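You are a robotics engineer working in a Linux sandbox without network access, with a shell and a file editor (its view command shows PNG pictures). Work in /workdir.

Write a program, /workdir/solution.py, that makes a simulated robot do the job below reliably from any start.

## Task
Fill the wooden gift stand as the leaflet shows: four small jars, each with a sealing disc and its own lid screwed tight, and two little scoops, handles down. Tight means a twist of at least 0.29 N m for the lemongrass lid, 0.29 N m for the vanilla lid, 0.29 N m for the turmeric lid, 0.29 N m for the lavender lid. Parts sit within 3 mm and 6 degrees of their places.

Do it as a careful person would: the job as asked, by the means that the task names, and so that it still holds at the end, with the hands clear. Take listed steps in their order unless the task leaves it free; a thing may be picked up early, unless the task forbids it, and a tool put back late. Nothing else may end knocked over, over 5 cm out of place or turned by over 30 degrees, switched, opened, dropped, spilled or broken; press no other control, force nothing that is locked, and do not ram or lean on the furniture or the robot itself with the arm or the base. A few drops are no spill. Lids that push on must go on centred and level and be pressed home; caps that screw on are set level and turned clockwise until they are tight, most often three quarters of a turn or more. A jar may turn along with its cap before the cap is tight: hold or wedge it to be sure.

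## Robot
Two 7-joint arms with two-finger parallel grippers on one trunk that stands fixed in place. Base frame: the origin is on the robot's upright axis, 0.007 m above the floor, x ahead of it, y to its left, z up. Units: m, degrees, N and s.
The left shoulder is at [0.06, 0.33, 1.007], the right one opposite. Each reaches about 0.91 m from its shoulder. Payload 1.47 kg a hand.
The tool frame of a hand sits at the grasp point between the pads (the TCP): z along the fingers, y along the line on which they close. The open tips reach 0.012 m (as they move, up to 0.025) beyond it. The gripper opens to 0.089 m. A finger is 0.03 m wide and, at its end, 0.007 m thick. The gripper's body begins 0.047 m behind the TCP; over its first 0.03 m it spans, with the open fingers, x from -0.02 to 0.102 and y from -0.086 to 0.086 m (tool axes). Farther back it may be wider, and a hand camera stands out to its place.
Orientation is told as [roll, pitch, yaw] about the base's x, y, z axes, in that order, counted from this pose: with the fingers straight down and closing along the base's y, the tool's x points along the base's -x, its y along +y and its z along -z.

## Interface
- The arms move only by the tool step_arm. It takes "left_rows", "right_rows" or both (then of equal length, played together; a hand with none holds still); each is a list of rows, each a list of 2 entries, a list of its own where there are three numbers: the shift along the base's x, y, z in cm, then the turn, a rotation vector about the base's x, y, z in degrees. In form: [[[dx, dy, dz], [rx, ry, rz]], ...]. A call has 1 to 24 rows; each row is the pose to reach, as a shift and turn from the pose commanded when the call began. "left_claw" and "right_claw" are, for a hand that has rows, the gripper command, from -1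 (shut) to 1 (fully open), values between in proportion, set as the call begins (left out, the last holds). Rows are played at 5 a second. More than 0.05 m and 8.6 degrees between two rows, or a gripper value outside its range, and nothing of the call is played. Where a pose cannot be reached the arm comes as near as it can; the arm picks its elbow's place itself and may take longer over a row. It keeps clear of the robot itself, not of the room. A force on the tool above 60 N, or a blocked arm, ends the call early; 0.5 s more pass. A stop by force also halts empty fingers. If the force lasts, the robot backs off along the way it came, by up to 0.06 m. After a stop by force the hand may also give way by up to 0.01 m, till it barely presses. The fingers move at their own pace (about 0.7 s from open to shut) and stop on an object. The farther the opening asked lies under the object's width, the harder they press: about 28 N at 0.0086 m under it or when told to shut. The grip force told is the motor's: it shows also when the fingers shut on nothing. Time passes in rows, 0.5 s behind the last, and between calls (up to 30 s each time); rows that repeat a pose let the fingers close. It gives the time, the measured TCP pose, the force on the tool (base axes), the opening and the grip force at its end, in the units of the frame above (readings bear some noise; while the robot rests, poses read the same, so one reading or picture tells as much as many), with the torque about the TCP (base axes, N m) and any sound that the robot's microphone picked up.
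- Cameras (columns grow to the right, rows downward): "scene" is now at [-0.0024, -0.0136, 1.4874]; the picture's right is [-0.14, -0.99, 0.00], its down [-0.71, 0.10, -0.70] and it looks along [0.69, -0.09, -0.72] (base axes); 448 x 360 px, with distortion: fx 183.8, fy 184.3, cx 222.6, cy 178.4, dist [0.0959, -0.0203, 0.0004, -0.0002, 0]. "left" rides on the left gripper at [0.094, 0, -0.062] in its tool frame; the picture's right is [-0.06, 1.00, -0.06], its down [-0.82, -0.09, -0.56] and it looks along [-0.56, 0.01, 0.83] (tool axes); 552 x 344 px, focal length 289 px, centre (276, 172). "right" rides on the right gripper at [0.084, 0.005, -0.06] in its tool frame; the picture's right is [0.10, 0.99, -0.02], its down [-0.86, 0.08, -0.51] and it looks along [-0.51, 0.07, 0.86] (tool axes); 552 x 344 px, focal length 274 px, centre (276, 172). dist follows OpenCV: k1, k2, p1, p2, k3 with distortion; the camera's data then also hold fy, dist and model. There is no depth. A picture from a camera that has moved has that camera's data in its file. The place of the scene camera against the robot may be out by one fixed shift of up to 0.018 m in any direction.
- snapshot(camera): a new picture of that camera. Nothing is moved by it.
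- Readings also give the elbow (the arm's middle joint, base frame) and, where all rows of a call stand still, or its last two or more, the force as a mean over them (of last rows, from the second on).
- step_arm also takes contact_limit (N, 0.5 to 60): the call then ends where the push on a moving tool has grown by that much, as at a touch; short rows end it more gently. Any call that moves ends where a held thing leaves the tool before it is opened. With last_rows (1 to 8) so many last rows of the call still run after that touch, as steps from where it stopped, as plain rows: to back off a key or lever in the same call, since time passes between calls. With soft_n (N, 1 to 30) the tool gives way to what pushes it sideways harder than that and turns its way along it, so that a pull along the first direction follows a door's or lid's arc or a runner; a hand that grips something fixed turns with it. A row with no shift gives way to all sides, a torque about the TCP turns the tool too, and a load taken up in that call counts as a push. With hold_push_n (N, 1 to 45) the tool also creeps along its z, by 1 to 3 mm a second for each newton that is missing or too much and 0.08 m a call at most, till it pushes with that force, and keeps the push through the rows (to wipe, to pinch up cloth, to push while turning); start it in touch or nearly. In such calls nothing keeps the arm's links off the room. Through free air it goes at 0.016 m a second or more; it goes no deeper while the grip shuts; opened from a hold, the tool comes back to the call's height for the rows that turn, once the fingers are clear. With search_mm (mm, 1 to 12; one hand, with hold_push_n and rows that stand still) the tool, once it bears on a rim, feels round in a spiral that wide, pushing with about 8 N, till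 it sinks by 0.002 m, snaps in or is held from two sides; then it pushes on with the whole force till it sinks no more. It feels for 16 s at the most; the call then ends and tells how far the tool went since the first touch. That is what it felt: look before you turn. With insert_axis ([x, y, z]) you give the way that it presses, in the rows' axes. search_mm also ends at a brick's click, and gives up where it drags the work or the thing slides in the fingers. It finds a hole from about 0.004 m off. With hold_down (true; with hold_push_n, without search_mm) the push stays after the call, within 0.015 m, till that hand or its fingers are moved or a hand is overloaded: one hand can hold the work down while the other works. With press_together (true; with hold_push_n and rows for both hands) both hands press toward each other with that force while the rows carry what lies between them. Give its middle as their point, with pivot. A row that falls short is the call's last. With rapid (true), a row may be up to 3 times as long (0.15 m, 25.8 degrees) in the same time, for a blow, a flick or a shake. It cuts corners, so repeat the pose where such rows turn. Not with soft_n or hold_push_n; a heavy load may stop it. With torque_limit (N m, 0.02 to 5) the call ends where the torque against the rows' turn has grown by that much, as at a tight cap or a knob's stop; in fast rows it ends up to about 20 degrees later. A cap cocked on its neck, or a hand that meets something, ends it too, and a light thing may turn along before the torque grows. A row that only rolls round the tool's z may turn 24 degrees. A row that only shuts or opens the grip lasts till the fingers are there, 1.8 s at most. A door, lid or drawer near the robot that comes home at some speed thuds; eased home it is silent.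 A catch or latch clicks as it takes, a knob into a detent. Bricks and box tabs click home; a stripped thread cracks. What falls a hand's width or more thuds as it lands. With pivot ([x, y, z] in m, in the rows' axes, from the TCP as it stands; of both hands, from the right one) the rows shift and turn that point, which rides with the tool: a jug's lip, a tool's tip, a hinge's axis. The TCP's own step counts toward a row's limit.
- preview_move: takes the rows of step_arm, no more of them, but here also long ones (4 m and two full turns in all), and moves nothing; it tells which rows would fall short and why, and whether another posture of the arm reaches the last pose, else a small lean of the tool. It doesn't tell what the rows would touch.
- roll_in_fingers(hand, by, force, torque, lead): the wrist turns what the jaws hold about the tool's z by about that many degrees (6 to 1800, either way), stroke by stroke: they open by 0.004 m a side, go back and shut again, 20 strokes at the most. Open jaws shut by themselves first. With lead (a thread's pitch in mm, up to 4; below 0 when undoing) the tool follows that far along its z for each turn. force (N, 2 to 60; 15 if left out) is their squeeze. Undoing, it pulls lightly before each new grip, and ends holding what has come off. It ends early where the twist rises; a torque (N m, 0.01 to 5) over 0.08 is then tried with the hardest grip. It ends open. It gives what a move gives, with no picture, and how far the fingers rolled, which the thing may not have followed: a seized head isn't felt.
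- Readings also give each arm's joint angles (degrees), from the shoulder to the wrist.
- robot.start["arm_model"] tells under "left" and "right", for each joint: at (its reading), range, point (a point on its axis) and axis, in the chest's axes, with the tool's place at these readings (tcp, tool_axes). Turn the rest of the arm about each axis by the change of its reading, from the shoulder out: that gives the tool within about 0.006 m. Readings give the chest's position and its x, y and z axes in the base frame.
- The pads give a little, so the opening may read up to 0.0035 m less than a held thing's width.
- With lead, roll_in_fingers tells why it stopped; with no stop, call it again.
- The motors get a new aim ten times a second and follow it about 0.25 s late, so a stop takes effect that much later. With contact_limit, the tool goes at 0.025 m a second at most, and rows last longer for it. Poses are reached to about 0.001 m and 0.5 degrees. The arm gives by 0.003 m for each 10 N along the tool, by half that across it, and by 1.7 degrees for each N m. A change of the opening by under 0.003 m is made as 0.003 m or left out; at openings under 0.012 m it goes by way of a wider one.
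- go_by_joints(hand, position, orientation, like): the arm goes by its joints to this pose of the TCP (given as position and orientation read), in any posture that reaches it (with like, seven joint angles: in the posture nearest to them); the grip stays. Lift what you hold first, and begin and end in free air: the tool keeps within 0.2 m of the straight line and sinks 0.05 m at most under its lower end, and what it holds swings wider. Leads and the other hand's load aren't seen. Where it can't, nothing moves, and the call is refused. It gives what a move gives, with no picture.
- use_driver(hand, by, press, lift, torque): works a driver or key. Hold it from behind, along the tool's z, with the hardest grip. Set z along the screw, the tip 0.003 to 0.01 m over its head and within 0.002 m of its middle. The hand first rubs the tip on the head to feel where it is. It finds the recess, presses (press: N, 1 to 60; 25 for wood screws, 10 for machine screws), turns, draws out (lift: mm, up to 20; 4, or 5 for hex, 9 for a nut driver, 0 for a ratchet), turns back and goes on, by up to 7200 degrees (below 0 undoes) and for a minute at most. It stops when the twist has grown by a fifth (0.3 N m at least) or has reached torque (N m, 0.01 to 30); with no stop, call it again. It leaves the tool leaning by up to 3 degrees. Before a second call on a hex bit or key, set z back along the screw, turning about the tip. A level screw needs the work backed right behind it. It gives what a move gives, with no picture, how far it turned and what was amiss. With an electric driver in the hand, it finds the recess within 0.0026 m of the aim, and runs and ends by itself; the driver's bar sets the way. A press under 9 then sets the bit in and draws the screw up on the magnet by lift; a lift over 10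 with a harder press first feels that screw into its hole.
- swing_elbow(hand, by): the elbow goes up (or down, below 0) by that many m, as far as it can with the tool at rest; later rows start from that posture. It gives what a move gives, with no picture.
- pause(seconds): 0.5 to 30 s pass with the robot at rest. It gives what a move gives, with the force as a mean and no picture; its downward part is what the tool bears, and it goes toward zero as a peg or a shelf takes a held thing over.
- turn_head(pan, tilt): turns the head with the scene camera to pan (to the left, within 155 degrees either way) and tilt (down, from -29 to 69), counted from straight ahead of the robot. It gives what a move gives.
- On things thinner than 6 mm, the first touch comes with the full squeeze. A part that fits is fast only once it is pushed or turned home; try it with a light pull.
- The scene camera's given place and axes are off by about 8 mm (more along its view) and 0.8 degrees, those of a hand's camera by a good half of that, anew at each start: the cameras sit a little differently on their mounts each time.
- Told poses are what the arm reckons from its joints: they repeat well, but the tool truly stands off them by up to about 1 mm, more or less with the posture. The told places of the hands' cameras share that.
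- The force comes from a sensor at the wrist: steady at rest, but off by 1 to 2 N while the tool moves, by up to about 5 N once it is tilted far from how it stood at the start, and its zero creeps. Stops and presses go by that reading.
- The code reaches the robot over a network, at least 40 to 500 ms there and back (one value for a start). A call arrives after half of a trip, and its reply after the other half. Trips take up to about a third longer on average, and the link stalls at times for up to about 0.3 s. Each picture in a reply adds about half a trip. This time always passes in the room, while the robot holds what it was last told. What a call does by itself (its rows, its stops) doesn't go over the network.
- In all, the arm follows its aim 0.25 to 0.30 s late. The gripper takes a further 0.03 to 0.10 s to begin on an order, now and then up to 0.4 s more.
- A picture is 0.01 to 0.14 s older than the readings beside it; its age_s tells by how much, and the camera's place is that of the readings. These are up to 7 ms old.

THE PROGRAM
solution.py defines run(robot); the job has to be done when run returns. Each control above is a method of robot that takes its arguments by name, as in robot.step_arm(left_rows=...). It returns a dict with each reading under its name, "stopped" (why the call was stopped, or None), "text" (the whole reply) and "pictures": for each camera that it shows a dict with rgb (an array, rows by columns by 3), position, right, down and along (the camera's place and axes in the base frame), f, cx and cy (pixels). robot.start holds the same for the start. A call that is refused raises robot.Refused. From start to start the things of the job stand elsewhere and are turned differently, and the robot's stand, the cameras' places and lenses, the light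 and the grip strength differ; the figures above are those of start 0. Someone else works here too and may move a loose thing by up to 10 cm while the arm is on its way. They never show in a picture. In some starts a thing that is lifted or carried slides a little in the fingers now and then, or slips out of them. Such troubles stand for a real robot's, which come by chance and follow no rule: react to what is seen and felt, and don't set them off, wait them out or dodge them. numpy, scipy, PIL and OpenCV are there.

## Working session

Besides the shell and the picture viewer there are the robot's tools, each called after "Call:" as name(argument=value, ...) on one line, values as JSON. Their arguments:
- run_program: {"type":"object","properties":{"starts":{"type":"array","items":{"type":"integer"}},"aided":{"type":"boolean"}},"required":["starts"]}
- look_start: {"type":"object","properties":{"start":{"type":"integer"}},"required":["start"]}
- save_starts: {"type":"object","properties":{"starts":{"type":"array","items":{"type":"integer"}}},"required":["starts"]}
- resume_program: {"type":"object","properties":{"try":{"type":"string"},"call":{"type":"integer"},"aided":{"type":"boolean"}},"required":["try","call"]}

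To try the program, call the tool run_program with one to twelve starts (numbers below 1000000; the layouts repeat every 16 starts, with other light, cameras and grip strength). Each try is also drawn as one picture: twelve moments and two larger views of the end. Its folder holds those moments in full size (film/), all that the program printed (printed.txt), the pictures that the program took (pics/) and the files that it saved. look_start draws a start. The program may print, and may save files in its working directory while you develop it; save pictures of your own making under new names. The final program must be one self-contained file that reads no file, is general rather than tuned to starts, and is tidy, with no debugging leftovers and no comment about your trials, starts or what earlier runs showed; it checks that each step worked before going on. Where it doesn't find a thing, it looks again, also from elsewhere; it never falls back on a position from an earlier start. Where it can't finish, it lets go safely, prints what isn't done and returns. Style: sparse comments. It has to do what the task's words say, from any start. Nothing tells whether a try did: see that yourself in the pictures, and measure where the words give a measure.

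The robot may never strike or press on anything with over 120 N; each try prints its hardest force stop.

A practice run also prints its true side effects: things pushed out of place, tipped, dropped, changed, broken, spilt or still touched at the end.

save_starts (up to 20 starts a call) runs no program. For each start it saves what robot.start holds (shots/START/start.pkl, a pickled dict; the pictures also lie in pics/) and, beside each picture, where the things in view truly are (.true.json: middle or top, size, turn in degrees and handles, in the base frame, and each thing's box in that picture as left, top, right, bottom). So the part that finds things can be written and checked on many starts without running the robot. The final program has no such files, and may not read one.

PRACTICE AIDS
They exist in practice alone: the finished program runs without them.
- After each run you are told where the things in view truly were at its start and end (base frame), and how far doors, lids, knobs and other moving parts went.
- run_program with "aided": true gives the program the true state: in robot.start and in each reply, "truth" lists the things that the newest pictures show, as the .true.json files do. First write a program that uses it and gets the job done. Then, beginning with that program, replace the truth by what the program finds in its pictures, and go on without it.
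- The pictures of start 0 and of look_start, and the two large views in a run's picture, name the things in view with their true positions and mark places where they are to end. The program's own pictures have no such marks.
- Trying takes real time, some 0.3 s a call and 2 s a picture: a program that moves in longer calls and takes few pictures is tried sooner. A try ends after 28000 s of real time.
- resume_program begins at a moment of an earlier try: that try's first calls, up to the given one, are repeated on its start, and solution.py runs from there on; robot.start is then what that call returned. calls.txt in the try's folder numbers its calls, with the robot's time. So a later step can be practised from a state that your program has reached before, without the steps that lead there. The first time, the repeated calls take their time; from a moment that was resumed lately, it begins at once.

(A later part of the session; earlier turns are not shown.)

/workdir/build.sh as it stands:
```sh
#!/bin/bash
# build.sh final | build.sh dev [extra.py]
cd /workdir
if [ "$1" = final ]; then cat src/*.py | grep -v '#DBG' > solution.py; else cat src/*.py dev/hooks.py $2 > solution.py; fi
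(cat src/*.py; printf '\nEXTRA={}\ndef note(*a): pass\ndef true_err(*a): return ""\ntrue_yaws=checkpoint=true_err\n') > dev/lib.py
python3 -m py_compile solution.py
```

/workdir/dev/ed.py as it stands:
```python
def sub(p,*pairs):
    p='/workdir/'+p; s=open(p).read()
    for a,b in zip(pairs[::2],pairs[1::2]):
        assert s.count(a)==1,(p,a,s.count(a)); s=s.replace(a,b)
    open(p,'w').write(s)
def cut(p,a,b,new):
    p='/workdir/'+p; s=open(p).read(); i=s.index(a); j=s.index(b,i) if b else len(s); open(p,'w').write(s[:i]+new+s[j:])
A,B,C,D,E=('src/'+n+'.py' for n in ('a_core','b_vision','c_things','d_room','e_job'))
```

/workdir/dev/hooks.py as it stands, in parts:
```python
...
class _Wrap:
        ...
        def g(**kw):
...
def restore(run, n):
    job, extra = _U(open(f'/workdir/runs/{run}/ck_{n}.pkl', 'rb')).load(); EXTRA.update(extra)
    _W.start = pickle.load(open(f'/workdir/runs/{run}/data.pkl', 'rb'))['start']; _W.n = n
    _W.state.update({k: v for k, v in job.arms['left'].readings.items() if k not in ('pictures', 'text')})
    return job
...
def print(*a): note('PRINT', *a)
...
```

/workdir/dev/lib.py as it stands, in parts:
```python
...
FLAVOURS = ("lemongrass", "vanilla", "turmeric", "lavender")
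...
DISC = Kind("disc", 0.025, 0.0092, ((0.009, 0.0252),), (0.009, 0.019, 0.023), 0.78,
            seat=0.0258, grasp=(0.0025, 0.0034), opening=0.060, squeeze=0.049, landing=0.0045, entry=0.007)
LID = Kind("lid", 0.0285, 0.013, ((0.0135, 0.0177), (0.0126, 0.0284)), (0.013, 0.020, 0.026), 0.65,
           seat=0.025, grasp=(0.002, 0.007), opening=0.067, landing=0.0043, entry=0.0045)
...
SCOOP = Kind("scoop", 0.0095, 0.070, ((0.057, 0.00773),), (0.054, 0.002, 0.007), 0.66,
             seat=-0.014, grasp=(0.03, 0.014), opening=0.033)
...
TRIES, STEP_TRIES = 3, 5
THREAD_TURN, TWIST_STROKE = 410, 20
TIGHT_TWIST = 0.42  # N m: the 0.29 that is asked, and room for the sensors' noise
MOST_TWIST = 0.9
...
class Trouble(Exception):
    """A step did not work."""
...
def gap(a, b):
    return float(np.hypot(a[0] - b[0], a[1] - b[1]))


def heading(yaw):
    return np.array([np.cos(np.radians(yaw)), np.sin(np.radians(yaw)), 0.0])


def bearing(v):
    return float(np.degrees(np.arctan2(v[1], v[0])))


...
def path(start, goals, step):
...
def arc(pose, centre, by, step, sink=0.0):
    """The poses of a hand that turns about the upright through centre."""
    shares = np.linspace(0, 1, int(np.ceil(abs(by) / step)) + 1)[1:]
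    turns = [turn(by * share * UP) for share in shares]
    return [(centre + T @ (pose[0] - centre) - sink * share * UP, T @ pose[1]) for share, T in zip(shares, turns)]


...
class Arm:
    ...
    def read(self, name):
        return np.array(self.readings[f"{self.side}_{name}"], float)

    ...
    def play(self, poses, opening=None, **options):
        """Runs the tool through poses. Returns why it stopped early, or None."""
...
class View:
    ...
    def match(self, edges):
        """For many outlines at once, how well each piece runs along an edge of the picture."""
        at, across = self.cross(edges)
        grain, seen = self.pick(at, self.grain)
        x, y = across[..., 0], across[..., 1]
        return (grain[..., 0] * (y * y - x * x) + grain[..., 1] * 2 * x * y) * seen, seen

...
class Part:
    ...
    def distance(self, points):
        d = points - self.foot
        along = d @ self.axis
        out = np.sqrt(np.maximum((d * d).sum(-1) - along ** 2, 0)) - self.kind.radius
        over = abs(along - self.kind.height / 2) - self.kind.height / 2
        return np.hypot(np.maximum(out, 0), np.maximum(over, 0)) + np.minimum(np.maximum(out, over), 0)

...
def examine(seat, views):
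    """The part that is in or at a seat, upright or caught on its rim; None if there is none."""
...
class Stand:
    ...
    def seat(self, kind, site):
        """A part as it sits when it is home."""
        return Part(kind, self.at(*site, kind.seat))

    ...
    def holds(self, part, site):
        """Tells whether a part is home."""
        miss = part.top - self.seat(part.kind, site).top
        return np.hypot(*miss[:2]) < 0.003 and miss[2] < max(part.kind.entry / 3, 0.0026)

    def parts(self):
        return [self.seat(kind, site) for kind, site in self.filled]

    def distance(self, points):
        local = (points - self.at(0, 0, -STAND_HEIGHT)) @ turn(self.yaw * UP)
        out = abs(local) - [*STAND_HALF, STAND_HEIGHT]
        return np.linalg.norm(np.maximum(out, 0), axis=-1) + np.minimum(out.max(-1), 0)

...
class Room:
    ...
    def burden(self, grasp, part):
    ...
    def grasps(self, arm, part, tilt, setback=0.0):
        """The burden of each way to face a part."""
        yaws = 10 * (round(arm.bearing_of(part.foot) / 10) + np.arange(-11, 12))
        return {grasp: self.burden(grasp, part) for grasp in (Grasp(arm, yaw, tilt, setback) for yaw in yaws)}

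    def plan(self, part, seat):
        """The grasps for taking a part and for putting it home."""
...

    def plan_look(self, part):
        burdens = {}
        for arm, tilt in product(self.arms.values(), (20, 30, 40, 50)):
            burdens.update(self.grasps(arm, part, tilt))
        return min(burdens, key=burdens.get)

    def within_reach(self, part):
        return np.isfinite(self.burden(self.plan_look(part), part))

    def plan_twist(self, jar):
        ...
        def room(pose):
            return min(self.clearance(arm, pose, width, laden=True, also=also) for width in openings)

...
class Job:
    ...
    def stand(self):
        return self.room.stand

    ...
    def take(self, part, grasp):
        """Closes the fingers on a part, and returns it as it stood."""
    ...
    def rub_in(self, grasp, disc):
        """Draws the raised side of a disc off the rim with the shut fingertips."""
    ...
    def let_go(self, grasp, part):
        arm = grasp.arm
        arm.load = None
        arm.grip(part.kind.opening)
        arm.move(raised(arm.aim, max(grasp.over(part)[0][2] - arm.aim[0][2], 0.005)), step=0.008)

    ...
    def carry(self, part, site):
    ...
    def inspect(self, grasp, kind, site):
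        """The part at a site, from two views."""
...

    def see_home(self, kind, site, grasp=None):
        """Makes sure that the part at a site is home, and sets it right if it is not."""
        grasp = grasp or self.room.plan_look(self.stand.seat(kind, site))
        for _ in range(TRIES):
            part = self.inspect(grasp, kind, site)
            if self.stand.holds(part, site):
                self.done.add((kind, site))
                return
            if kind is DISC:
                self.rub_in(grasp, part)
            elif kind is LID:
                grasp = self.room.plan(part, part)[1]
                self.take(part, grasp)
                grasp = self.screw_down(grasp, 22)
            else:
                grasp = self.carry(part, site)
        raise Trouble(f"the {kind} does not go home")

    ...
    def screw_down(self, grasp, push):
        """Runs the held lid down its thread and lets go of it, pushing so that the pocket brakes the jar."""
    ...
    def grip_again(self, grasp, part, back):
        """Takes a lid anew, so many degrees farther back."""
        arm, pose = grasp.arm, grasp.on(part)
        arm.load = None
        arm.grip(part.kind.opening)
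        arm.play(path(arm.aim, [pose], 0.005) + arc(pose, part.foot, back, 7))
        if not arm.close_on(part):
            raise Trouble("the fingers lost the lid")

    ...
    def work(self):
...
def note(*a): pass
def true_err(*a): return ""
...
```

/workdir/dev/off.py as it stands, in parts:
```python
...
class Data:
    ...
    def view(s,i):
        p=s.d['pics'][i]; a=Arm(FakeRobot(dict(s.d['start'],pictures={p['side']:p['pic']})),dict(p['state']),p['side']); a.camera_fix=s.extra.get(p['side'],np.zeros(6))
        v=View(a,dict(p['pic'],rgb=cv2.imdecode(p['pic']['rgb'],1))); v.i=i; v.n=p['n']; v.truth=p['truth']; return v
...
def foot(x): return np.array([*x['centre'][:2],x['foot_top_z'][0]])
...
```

View /workdir/tmp/p1.png

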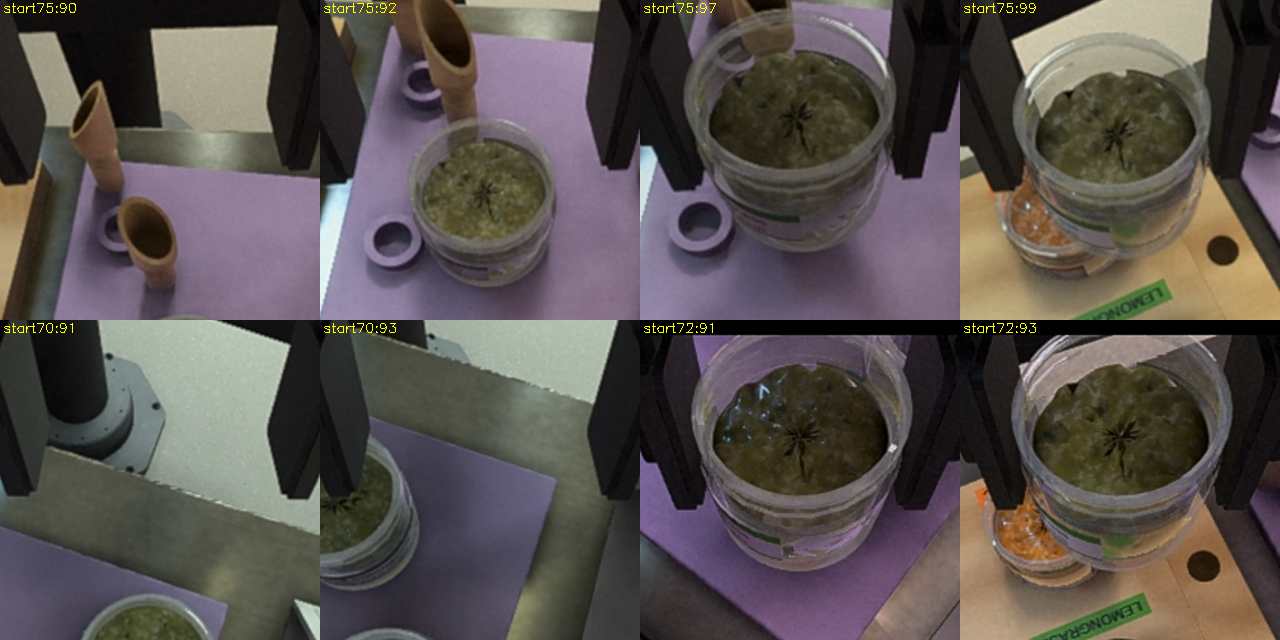

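```bash
cd /workdir && ls tmp | tr '\n' ' ' | head -c 1500; echo; find . -iname '*leaf*' | head; cat NOTES* 2>/dev/null | head -50; cat start0/pics/000_scene.true.json 2>/dev/null | head -c 2500; ls start0/pics shots/0 shots/0/pics
```

```text
a.png a.py b.py c.py c1.py c2.py c3.py c4.py c5.py c5_0.pkl c5_1.pkl c6.py c6_0.pkl c6_1.pkl c7.py cam.py cases.pkl d.py d1.py d2.py d3.py d4.py e1.py e1_0.log e1_0.pkl e1_1.log e1_1.pkl e2.py e3.py e4.py e5.py e6.py e7.py e7_0.pkl e7_1.pkl e8.py e9.py ed1.py el.py fallen.pkl h1.png h1.py j1.py j2.py j2_0.pkl j2_1.pkl j3.py k1.py l0.png l1.py lay.png o o1 o2 p.py p1.png p1.py p2.py s0.png s1.py scenes.png solution_024.py t.png t1.py t1_0.pkl t1_1.pkl t2.py t3.py t4.py u.png v1.py x1.py x2.py 
./runs/002_start0/leaf2.pkl
./runs/002_start0/leaf1.pkl
./runs/002_start0/leaf4.pkl
./runs/002_start0/leaf3.pkl
./runs/003_start0/leafside.pkl
shots/0:
pics
start.pkl

shots/0/pics:
000_left.json
000_left.png
000_left.true.json
000_right.json
000_right.png
000_right.true.json
000_scene.json
000_scene.png
000_scene.true.json

start0/pics:
000_left.json
000_left.png
000_right.json
000_right.png
000_scene.json
000_scene.png
```

```bash
cd /workdir && python3 - <<'EOF'
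import pickle,cv2,numpy as np,json
ims=[]
for i in (1,2,3,4):
    d=pickle.load(open(f'runs/002_start0/leaf{i}.pkl','rb'))
    def find(o):
        if isinstance(o,np.ndarray) and o.ndim==3: return o
        if isinstance(o,dict):
            for v in o.values():
                r=find(v)
                if r is not None: return r
        if isinstance(o,(list,tuple)):
            for v in o:
                r=find(v)
                if r is not None: return r
    ims.append(cv2.resize(find(d)[::-1,::-1,::-1],None,fx=1.6,fy=1.6,interpolation=cv2.INTER_CUBIC))
cv2.imwrite('tmp/p1.png',np.vstack([np.hstack(ims[:2]),np.hstack(ims[2:])]))
t=json.load(open('shots/0/pics/000_scene.true.json'))
t=t if isinstance(t,list) else t.get('things',t)
for x in t:
    if 'scoop' in x['name'] or 'stand' in x['name'] or 'vanilla' in x['name']: print(x)
EOF
```

```text
{'name': 'gift stand', 'centre': [0.559, -0.079, 0.902], 'size': [0.24, 0.18, 0.018], 'yaw': -101.0, 'tilt': 0, 'foot_top_z': [0.893, 0.911], 'box': [191, 163, 251, 198]}
{'name': 'small vanilla jar', 'centre': [0.597, 0.147, 0.924], 'size': [0.054, 0.054, 0.046], 'yaw': -115.0, 'tilt': 0, 'foot_top_z': [0.901, 0.947], 'box': [162, 167, 177, 182]}
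{'name': 'little wooden scoop', 'centre': [0.497, 0.116, 0.936], 'size': [0.019, 0.019, 0.07], 'yaw': -65.0, 'tilt': 0, 'foot_top_z': [0.901, 0.971], 'box': [171, 181, 178, 195]}
{'name': 'little wooden scoop', 'centre': [0.653, 0.08, 0.928], 'size': [0.019, 0.019, 0.07], 'yaw': -167.0, 'tilt': 0, 'foot_top_z': [0.893, 0.963], 'box': [183, 158, 188, 171]}
{'name': 'vanilla lid', 'centre': [0.633, -0.416, 0.907], 'size': [0.057, 0.057, 0.013], 'yaw': 44.0, 'tilt': 0, 'foot_top_z': [0.9, 0.913], 'box': [284, 157, 298, 166]}
```

View /workdir/tmp/p1.png

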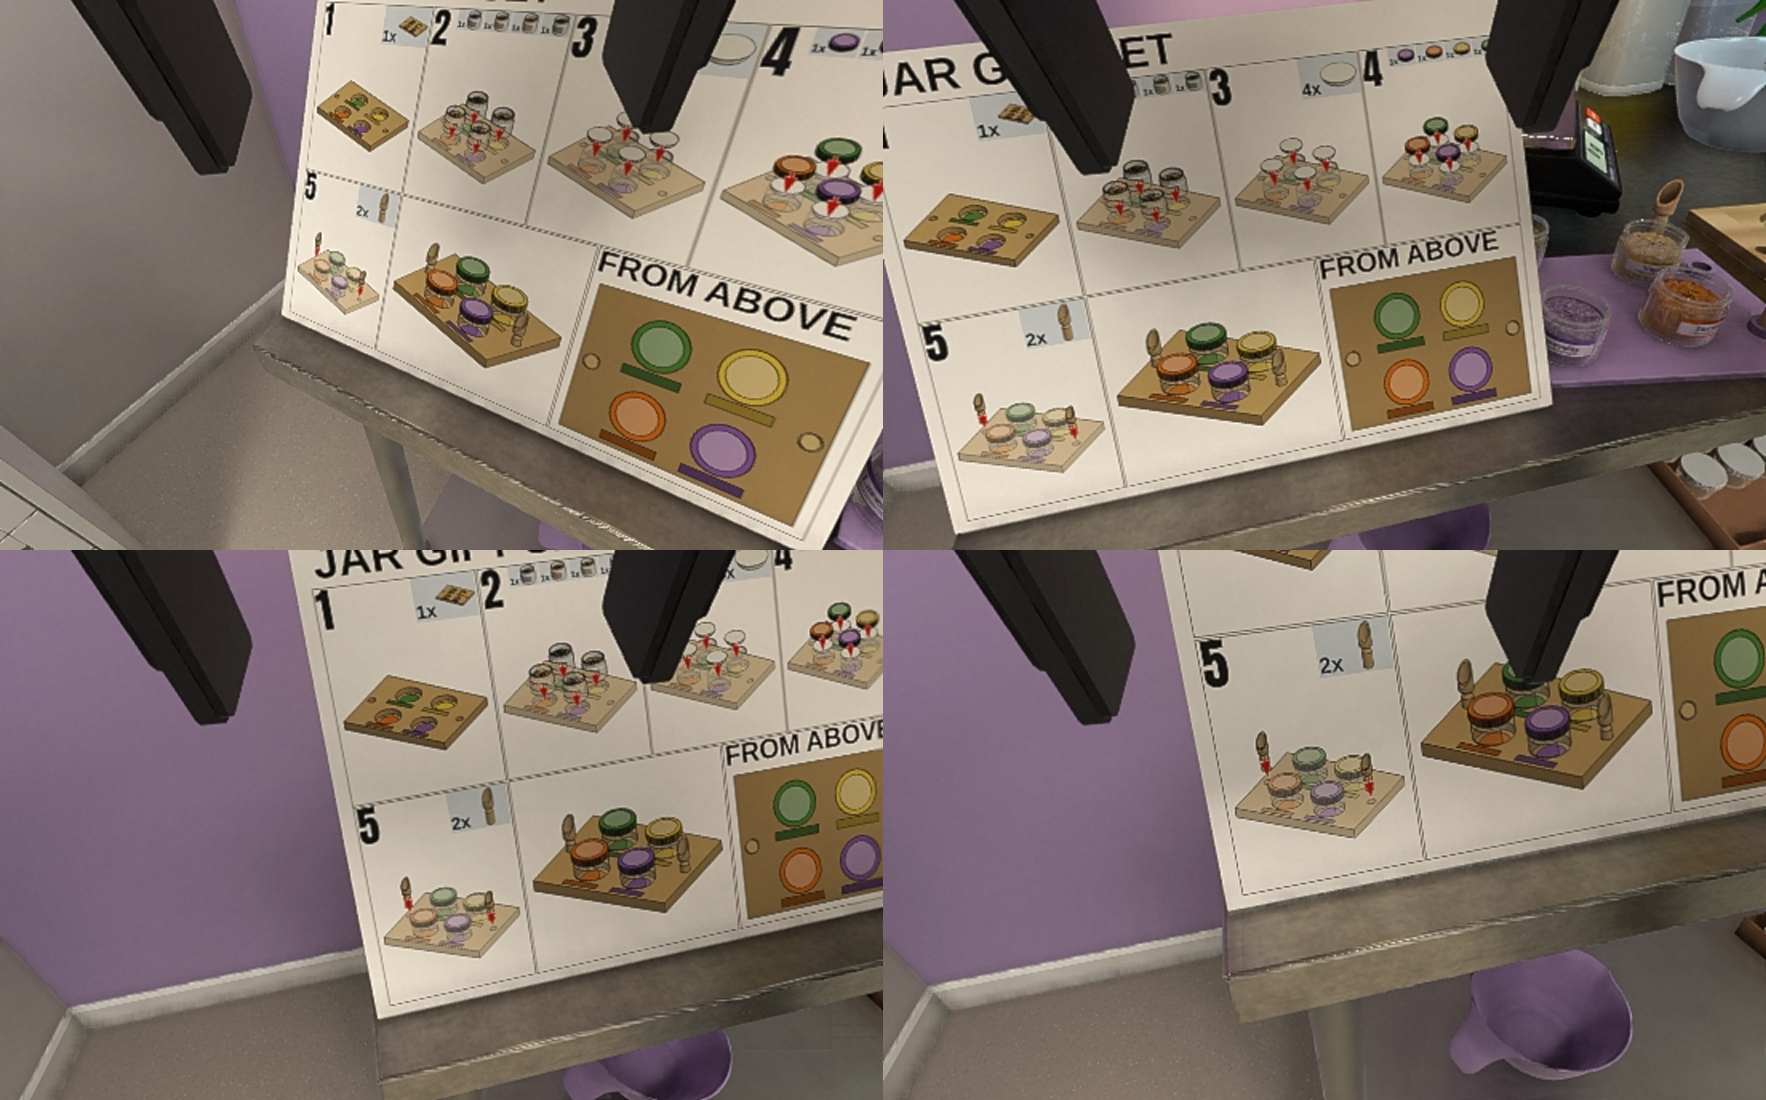

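```bash
cd /workdir && python3 - <<'EOF'
import pickle,cv2,numpy as np,json
ims=[]
def find(o):
    if isinstance(o,np.ndarray) and o.ndim==3: return o
    if isinstance(o,dict): o=list(o.values())
    if isinstance(o,(list,tuple)):
        for v in o:
            r=find(v)
            if r is not None: return r
L=[find(pickle.load(open(f'runs/002_start0/leaf{i}.pkl','rb')))[::-1,::-1,::-1] for i in (1,2,3,4)]
def cr(i,x,y,w,h,k): return cv2.resize(L[i][y:y+h,x:x+w],None,fx=k,fy=k,interpolation=cv2.INTER_LANCZOS4)
a=cr(3,325,50,170,110,5); b=cr(3,205,35,130,150,5)[:550]; c=cr(0,235,135,130,110,5); d=cr(0,340,180,210,110,5)
top=np.hstack([a,b]); bot=np.hstack([c,d[:,:850]])
cv2.imwrite('tmp/p1.png',np.vstack([top,bot]))
EOF
```

```text
(no output)
```

View /workdir/tmp/p1.png

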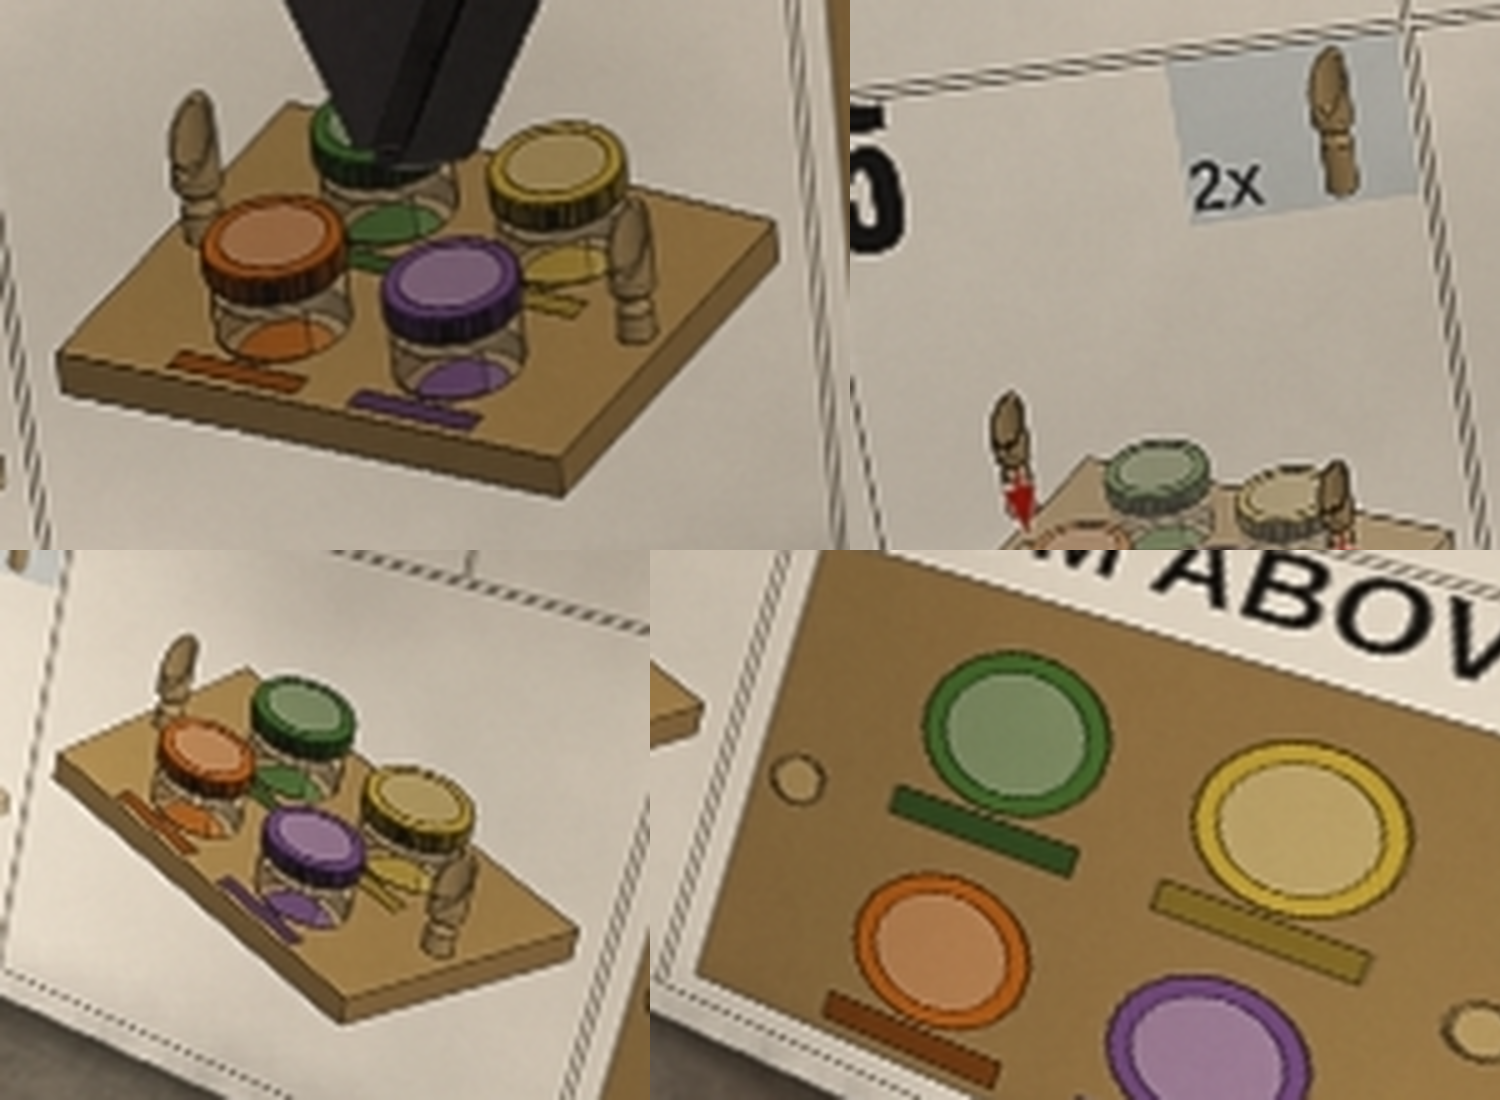

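```bash
cd /workdir && cat > tmp/y1.py <<'EOF'
import sys; sys.path.insert(0,'dev')
from off import *
import re
E=[]
for run in sorted(glob.glob('runs/023_*')+glob.glob('runs/026_*')):
    D=Data(run); ns=[int(re.match(r'\[(\d+)\]',l)[1]) for l in open(run+'/log.txt') if 'inspect scoop' in l]
    for n in ns:
        idx=[i for i,p in enumerate(D.d['pics']) if p['n']<=n][-2:]
        V=[D.view(i) for i in idx]
        c=[x for x in V[0].truth if x['name'].endswith('wooden scoop')]
        if not c: continue
        x=min(c,key=lambda x:gap(x['centre'],V[0].tool[0]))
        p=examine(Part(SCOOP,foot(x)),V)
        if not p: print(run,n,'none'); continue
        e=(p.yaw-x['yaw']+180)%360-180; E.append(e)
        rel=(p.yaw-bearing(V[0].tool[1][:,0])+180)%360-180
        print(run[5:],n,round(e,1),'rel',round(rel),'sup',round(p.support,2),'tilt',x['tilt'])
print(np.median(E),np.std(E))
EOF
python3 tmp/y1.py
```

```text
023_start16 554 93.4 rel -54 sup 0.85 tilt 0
023_start16 577 87.8 rel 53 sup 0.92 tilt 0
023_start18 593 92.9 rel 95 sup 0.82 tilt 0
023_start18 616 90.1 rel -49 sup 0.94 tilt 0
023_start19 608 86.9 rel 11 sup 0.86 tilt 0
023_start19 631 90.2 rel -178 sup 0.67 tilt 0
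023_start20 612 90.4 rel 4 sup 0.98 tilt 0
023_start20 635 91.6 rel 149 sup 0.93 tilt 0
023_start21 635 90.4 rel 138 sup 1.0 tilt 0
023_start21 658 92.2 rel -23 sup 0.93 tilt 0
023_start23 649 89.8 rel -141 sup 0.81 tilt 0
023_start23 672 90.3 rel -72 sup 1.0 tilt 0
023_start24 635 90.6 rel -32 sup 1.0 tilt 0
023_start24 658 72.7 rel -152 sup 0.89 tilt 0
023_start26 611 90.3 rel -96 sup 0.95 tilt 0
023_start26 635 89.6 rel 11 sup 1.0 tilt 0
023_start27 596 90.3 rel 115 sup 1.0 tilt 0
023_start27 619 89.3 rel -110 sup 0.94 tilt 0
023_start28 654 91.0 rel 169 sup 0.99 tilt 0
023_start28 677 88.7 rel -134 sup 0.99 tilt 0
023_start29 613 90.6 rel -83 sup 0.94 tilt 0
023_start29 636 90.2 rel 4 sup 0.92 tilt 0
023_start30 611 91.5 rel 19 sup 0.83 tilt 0
023_start30 634 78.0 rel -102 sup 0.82 tilt 0
026_start32 637 94.2 rel -53 sup 0.89 tilt 0
026_start32 660 87.2 rel 52 sup 1.0 tilt 0
026_start35 743 90.3 rel 14 sup 1.0 tilt 0
026_start35 766 89.8 rel -177 sup 1.0 tilt 0
026_start40 711 92.0 rel -32 sup 1.0 tilt 0
026_start40 734 89.7 rel -135 sup 0.94 tilt 0
026_start49 603 94.6 rel -112 sup 0.76 tilt 0
026_start49 626 94.1 rel -129 sup 0.92 tilt 0
026_start50 833 91.5 rel 94 sup 0.82 tilt 0
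026_start50 856 92.1 rel -47 sup 0.94 tilt 0
026_start52 735 89.4 rel 5 sup 1.0 tilt 0
026_start52 762 90.8 rel 151 sup 0.95 tilt 0
026_start55 669 89.6 rel -141 sup 1.0 tilt 0
026_start55 692 89.5 rel -133 sup 0.94 tilt 0
026_start58 617 91.1 rel -96 sup 0.98 tilt 0
026_start58 641 90.1 rel 11 sup 1.0 tilt 0
026_start60 644 88.0 rel 168 sup 0.99 tilt 0
026_start60 667 91.5 rel -131 sup 0.9 tilt 0
026_start61 735 88.9 rel -84 sup 0.91 tilt 0
026_start61 758 89.3 rel 4 sup 0.93 tilt 0
026_start63 655 86.0 rel -147 sup 0.55 tilt 0
026_start63 678 107.9 rel -175 sup 0.72 tilt 0
026_start63 701 90.3 rel -68 sup 0.94 tilt 0
90.2863569100216 4.401655613114336
```

```bash
cd /workdir && cp -r src src_v6 && cat > tmp/e1.py <<'EOF'
import sys; sys.path.insert(0,'dev')
from ed import *
sub(A, '''THREAD_TURN, TWIST_STROKE = 410, 20
''', '''THREAD_TURN, TWIST_STROKE, SCOOP_STROKE = 410, 20, 60
''')
sub(C, '''    def parts(self):
        return [self.seat''', '''    def turn_to_front(self, scoop):
        """By how much a scoop has to turn for its mouth to face the stand's front."""
        return bearing(heading(self.yaw + 90 - scoop.yaw))

    def parts(self):
        return [self.seat''')
sub(D, '''    def plan_look(self, part):
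        burdens = {}
        for arm, tilt in product(self.arms.values(), (20, 30, 40, 50)):
            burdens.update(self.grasps(arm, part, tilt))
        return min(burdens, key=burdens.get)

    def within_reach(self, part):
        return np.isfinite(self.burden(self.plan_look(part), part))
''', '''    def easiest_grasp(self, part, stroke=0.0):
        """The best way to face a part and, if need be, to turn it in its place."""
        burdens, turns = {}, 10 * np.sign(stroke) * np.arange(abs(stroke) / 10 + 1)
        for arm, tilt in product(self.arms.values(), (20, 30, 40, 50)):
            burdens.update(self.grasps(arm, part, tilt))
        return min(burdens, key=lambda g: max(burdens.get(replace(g, yaw=g.yaw + by), np.inf) for by in turns))

    def within_reach(self, part):
        return np.isfinite(self.burden(self.easiest_grasp(part), part))
''')
sub(E, '''        grasp = grasp or self.room.plan_look(self.stand.seat(kind, site))
        for _ in range(TRIES):
            part = self.inspect(grasp, kind, site)
            if self.stand.holds(part, site):
                self.done.add((kind, site))
                return
            if kind is DISC:
                self.rub_in(grasp, part)
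            elif kind is LID:
                grasp = self.room.plan(part, part)[1]
                self.take(part, grasp)
                grasp = self.screw_down(grasp, 22)
            else:
                grasp = self.carry(part, site)
        raise Trouble''', '''        grasp = grasp or self.room.easiest_grasp(self.stand.seat(kind, site))
        for _ in range(TRIES):
            part = self.inspect(grasp, kind, site)
            if not self.stand.holds(part, site):
                grasp = self.set_right(grasp, part, site)
            elif kind is SCOOP and abs(self.stand.turn_to_front(part)) > 2.5:
                grasp = self.face_front(part)
            else:
                self.done.add((kind, site))
                return
        raise Trouble''',
'''    def see_home(self, kind, site, grasp=None):''', '''    def set_right(self, grasp, part, site):
        if part.kind is DISC:
            self.rub_in(grasp, part)
            return grasp
        if part.kind is LID:
            grasp = self.room.plan(part, part)[1]
            self.take(part, grasp)
            return self.screw_down(grasp, 22)
        return self.carry(part, site)

    def face_front(self, scoop):
        """Turns a scoop in its hole the way that the leaflet draws it."""
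        by = self.stand.turn_to_front(scoop)
        count = int(np.ceil(abs(by) / SCOOP_STROKE))
        grasp = self.room.easiest_grasp(scoop, by / count)
        arm, turned = grasp.arm, replace(grasp, yaw=grasp.yaw + by / count)
        scoop = self.take(scoop, grasp)
        note("face", round(by), round(self.stand.turn_to_front(scoop)), arm.side, grasp.yaw, grasp.tilt, self.room.burden(grasp, scoop), self.room.burden(turned, scoop))  #DBG
        try:
            for stroke in range(count):
                if stroke:
                    self.grip_again(turned, scoop, -by / count)
                arm.play(arc(arm.aim, scoop.foot, by / count, 5))
                note("faced", arm.read("contact_force"), true_err(SCOOP, scoop.foot))  #DBG
        finally:
            self.let_go(turned, scoop)
        return turned

    def see_home(self, kind, site, grasp=None):''',
'''"""Takes a lid anew, so many degrees farther back."""''', '''"""Takes a part anew, so many degrees farther back."""''',
'''raise Trouble("the fingers lost the lid")''', '''raise Trouble(f"the fingers lost the {part.kind}")''')
EOF
python3 tmp/e1.py && cat > dev/res.py <<'EOF'

def dev_run(robot):
    run, n = open('/workdir/tmp/res.txt').read().split()
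    job = restore(run, int(n)); job.unsure = False
    job.work()
EOF
grep -h '== right scoop' runs/027_start{64,66,68,70,73,74}/log.txt; echo "027_start64 582" > tmp/res.txt; ./build.sh dev dev/res.py; sed -n '582,584p' runs/027_start64/calls.txt | cut -c1-150; head -3 runs/027_start64/calls.txt | cut -c1-150
```

```text
[582] == right scoop
[582] == right scoop
[624] == right scoop
[682] == right scoop
[611] == right scoop
[584] == right scoop
582 1241.0 s snapshot
583 1248.3 s step_arm
584 1251.8 s step_arm
1 5.7 s step_arm
2 8.3 s step_arm
3 14.0 s step_arm
```

Call:
resume_program(try="027_start64", call=582, aided=true)

```text
start 64: the program ran to its end; ended at 1428 s after 96 calls; force stops 0; side effects: none; picture: runs/028_start64/film.png
truly, at the start (base frame, m): gift stand middle [0.559, -0.079, 0.902], turned -101.0 degrees; small lemongrass jar middle [0.653, 0.252, 0.924], turned 29.0 degrees; sealing disc middle [0.529, -0.284, 0.905], turned -179.0 degrees; small vanilla jar middle [0.597, 0.147, 0.924], turned -115.0 degrees; sealing disc middle [0.529, -0.352, 0.905], turned -179.0 degrees; small turmeric jar middle [0.522, 0.179, 0.924], turned -84.0 degrees; sealing disc middle [0.53, -0.42, 0.905], turned -179.0 degrees; small lavender jar middle [0.53, 0.281, 0.924], turned 40.0 degrees; sealing disc middle [0.531, -0.489, 0.905], turned -179.0 degrees; little wooden scoop middle [0.497, 0.116, 0.936], turned -65.0 degrees; little wooden scoop middle [0.653, 0.08, 0.928], turned -167.0 degrees; lemongrass lid middle [0.622, -0.344, 0.907], turned 14.0 degrees; vanilla lid middle [0.633, -0.416, 0.907], turned 44.0 degrees; turmeric lid middle [0.596, -0.497, 0.907], turned 14.0 degrees; lavender lid middle [0.595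, -0.279, 0.907], turned -58.0 degrees; jar board middle [0.556, 0.188, 0.901], turned -103.0 degrees
truly, at the end (base frame, m): gift stand middle [0.563, -0.08, 0.902], turned -101.0 degrees; small lemongrass jar middle [0.613, -0.047, 0.922], turned -87.0 degrees; small vanilla jar middle [0.595, -0.13, 0.922], turned 164.0 degrees; small turmeric jar middle [0.529, -0.03, 0.922], turned -137.0 degrees; small lavender jar middle [0.512, -0.113, 0.922], turned -153.0 degrees; little wooden scoop middle [0.583, 0.023, 0.932], turned -104.0 degrees; little wooden scoop middle [0.541, -0.183, 0.932], turned -101.0 degrees; lemongrass lid middle [0.613, -0.047, 0.942], turned 50.0 degrees; vanilla lid middle [0.595, -0.13, 0.942], turned 42.0 degrees; turmeric lid middle [0.529, -0.03, 0.942], turned 41.0 degrees; lavender lid middle [0.512, -0.113, 0.942], turned -81.0 degrees; jar leaflet middle [0.583, 0.53, 1.025], turned -92.0 degrees; lid board middle [0.571, -0.386, 0.897], turned -89.0 degrees; jar board middle [0.555, 0.188, 0.901], turned -103.0 degrees
truly, parts that move: tare key slides from 0 (shut) to 2 (open) mm: -0 at the start, -0 to -0 on the way, -0 at the end
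```

```bash
cd /workdir && d=$(ls -d runs/028*); echo $d; grep -vE 'track|load ' $d/log.txt | cut -c1-160
```

```text
runs/028_start64
[582] == looking round
[582] == right scoop
[582] plan scoop  left 20 -20 -50 0.0000 0.1000 clear 38.0000
[587] take scoop 1.0000 1.0000 0.0000 ERR [-0.7 -0.  -0.6] t0 litt
[596] gauge -0.1000 ERR [-0.2 -0.  -0.7] t0 litt
[599] lower 0.0000 0.2000 ERR [-0.3  0.5 -0.4] t0 litt
[605] inspect scoop 0.9722 [ 0.  -0.4  0. ] 0.0000 ERR [-1.   0.3 -0.5] t0 litt
[610] take scoop 1.0000 0.9861 0.0000 ERR [-0.1  1.2 -0.6] t0 litt
[613] face 96 94 right -10 20 0.2765 0.2005
[614] faced [0.3 0.2 0.4] ERR [ 0.9  0.2 -0.6] t1 litt
[618] faced [0.2 0.4 0.8] ERR [ 1.9  1.2 -0.6] t1 litt
[624] inspect scoop 0.8542 [-0.5 -0.3  0.3] 0.0000 ERR [ 0.5  0.8 -0.3] t0 litt
[624] == left scoop
[624] plan scoop  left 20 -30 -40 0.0000 0.1000 clear 46.6000
[629] take scoop 0.9167 0.8750 0.0000 ERR [-1.1 -0.2 -0.6] t0 litt
[638] gauge 0.2000 ERR [ 0.1  0.6 -0.4] t0 litt
[641] lower 0.0000 0.1000 ERR [ 0.   0.2 -0.4] t0 litt
[647] inspect scoop 0.9167 [-0.4 -0.5  0.2] 0.0000 ERR [-0.3 -0.2 -0.3] t0 litt
[652] take scoop 0.8194 0.9306 0.0000 ERR [ 0.1  0.7 -0.6] t0 litt
[655] face -27 -29 right 50 20 0.1850 0.0935
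[656] faced [0.1 0.1 0.3] ERR [ 0.1  0.7 -0.6] t0 litt
[662] inspect scoop 0.9583 [-0.6 -0.5 -0.2] 0.0000 ERR [-0.2  0.9 -0.8] t0 litt
[667] take scoop 0.8750 0.9583 0.0000 ERR [-0.3  0.9 -0.6] t0 litt
[670] face -3 -3 right 30 20 0.0945 0.0936
[671] faced [-0.3  0.8  1. ] ERR [-0.3  0.9 -0.6] t0 litt
[677] inspect scoop 0.9236 [-0.4 -0.5 -0.2] 0.0000 ERR [-0.   0.8 -0.8] t0 litt
[677] == clearing the hands
[678] PRINT The stand is filled.
[678] END real 313 cpu 14 pics 24
```

```bash
cd /workdir && sed -i 's/abs(self.stand.turn_to_front(part)) > 2.5/abs(self.stand.turn_to_front(part)) > 3/' src/e_job.py && cat > tmp/l2.py <<'EOF'
import sys; sys.path.insert(0,'dev')
from off import *
import json
LAY={}
for s in range(16):
    th={}
    for cam in ('scene','left','right'):
        t=json.load(open(f'shots/{s}/pics/000_{cam}.true.json')); t=t if isinstance(t,list) else t.get('things',t)
        for x in t: th[(x['name'],tuple(x['centre']))]=x
    for run in glob.glob('runs/02[356]_*')+glob.glob('runs/01[2-9]_*'):
        if int(run.split('start')[1])%16==s:
            try: kn=pickle.load(open(run+'/data.pkl','rb'))['known']
            except Exception: continue
            for n in ('jar board','lid board','jar leaflet'):
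                if n in kn and not any(k[0]==n for k in th): th[(n,0)]=kn[n]
            if all(any(k[0]==n for k in th) for n in ('jar board','lid board','jar leaflet')): break
    g=lambda f:[x for x in th.values() if f(x['name'])]
    LAY[s]=dict(stand=g(lambda n:n=='gift stand'),jar=g(lambda n:n.startswith('small') and n.endswith('jar')),disc=g(lambda n:n=='sealing disc'),lid=g(lambda n:n.endswith(' lid') and n.split()[0] in FLAVOURS),scoop=g(lambda n:n=='little wooden scoop'),jb=g(lambda n:n=='jar board'),lb=g(lambda n:n=='lid board'),leaf=g(lambda n:n=='jar leaflet'))
pickle.dump(LAY,open('tmp/lay.pkl','wb'))
for s,L in LAY.items():
    st=L['stand'][0]; c=np.array(st['centre']); S=Stand(c,st['yaw'])
    P={k:np.array([x['centre'][:2] for x in v]) for k,v in L.items() if v}
    def m(a,b):
        d=cdist(P[a],P[b]); d=d[d>0]; return round(1000*d.min())
    ds=lambda k: round(1000*min(S.distance(np.r_[p,c[2]-0.018]) for p in P[k]))
    r=lambda k: (np.round(1000*(P[k][0]-c[:2])).astype(int).tolist(),round(L[k][0]['yaw']),[round(1000*q) for q in L[k][0]['size'][:2]] if k!='leaf' else '') if k in P else None
    print(s,c[:2],st['yaw'],'jj',m('jar','jar'),'js',m('jar','scoop'),'ss',m('scoop','scoop'),'dd',m('disc','disc'),'dl',m('disc','lid'),'ll',m('lid','lid'),'| S',ds('jar'),ds('scoop'),ds('disc'),ds('lid'),r('jb'),r('lb'),r('leaf'))
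EOF
python3 tmp/l2.py
```

```text
0 [ 0.559 -0.079] -101.0 jj 82 js 68 ss 160 dd 68 dl 65 ll 70 | S 109 54 87 69 ([-3, 267], -103, [220, 170]) ([12, -307], -89, [273, 165]) ([24, 609], -92, '')
1 [ 0.578 -0.015] -89.0 jj 78 js 64 ss 105 dd 75 dl 74 ll 71 | S 106 46 100 72 ([-24, 247], -88, [220, 170]) ([-4, -322], -76, [303, 148]) ([7, 587], -88, '')
2 [ 0.581 -0.164] -97.0 jj 89 js 94 ss 33 dd 71 dl 69 ll 71 | S 89 32 72 85 ([18, 256], -98, [220, 170]) ([-54, -302], -110, [286, 170]) ([54, 610], -97, '')
3 [0.652 0.076] -87.0 jj 78 js 93 ss 74 dd 70 dl 72 ll 70 | S 128 41 84 82 ([10, 270], -96, [220, 170]) ([-11, -310], -86, [283, 156]) ([43, 593], -93, '')
4 [0.677 0.101] -88.0 jj 79 js 86 ss 141 dd 66 dl 73 ll 67 | S 113 40 72 62 ([-21, 252], -93, [220, 170]) ([-17, -286], -80, [265, 150]) ([-53, 594], -87, '')
5 [ 0.624 -0.044] -88.0 jj 96 js 53 ss 94 dd 73 dl 68 ll 75 | S 99 41 59 52 ([11, 257], -92, [220, 170]) ([10, -289], -87, [295, 155]) ([-16, 602], -87, '')
6 [0.653 0.075] -82.0 jj 79 js 72 ss 22 dd 67 dl 66 ll 69 | S 128 42 50 49 ([-16, 257], -89, [220, 170]) ([-24, -277], -83, [270, 157]) ([-27, 609], -88, '')
7 [ 0.601 -0.16 ] -87.0 jj 70 js 93 ss 134 dd 67 dl 73 ll 69 | S 122 33 61 74 ([38, 252], -86, [220, 170]) ([15, -288], -99, [267, 172]) ([60, 599], -96, '')
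8 [0.55  0.069] -86.0 jj 73 js 75 ss 75 dd 66 dl 68 ll 69 | S 120 40 56 54 ([8, 258], -86, [220, 170]) ([-15, -278], -89, [264, 156]) ([-26, 601], -88, '')
9 [0.511 0.03 ] -87.0 jj 67 js 78 ss 124 dd 74 dl 67 ll 70 | S 106 31 59 54 ([17, 254], -88, [220, 170]) ([21, -290], -88, [299, 150]) ([22, 592], -86, '')
10 [ 0.667 -0.141] -95.0 jj 80 js 59 ss 64 dd 64 dl 68 ll 71 | S 130 57 56 54 ([12, 276], -98, [220, 170]) ([-56, -271], -97, [260, 157]) ([40, 613], -96, '')
11 [ 0.594 -0.083] -99.0 jj 73 js 55 ss 60 dd 72 dl 71 ll 72 | S 85 35 111 93 ([25, 248], -99, [220, 170]) ([0, -332], -85, [291, 153]) ([70, 590], -95, '')
12 [0.687 0.054] -92.0 jj 85 js 60 ss 107 dd 73 dl 65 ll 70 | S 112 65 69 78 ([-5, 260], -102, [220, 170]) ([0, -303], -99, [294, 164]) ([14, 612], -91, '')
13 [ 0.534 -0.079] -93.0 jj 76 js 50 ss 84 dd 73 dl 77 ll 70 | S 112 55 73 59 ([12, 259], -90, [220, 170]) ([33, -306], -94, [293, 167]) ([-16, 596], -90, '')
14 [0.612 0.03 ] -92.0 jj 106 js 66 ss 64 dd 70 dl 69 ll 70 | S 118 53 65 56 ([0, 258], -88, [220, 170]) ([57, -286], -85, [282, 173]) ([-7, 595], -88, '')
15 [ 0.574 -0.1  ] -89.0 jj 82 js 67 ss 68 dd 73 dl 66 ll 73 | S 98 41 76 56 ([-13, 263], -87, [220, 170]) ([10, -294], -77, [291, 160]) ([9, 608], -89, '')
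```

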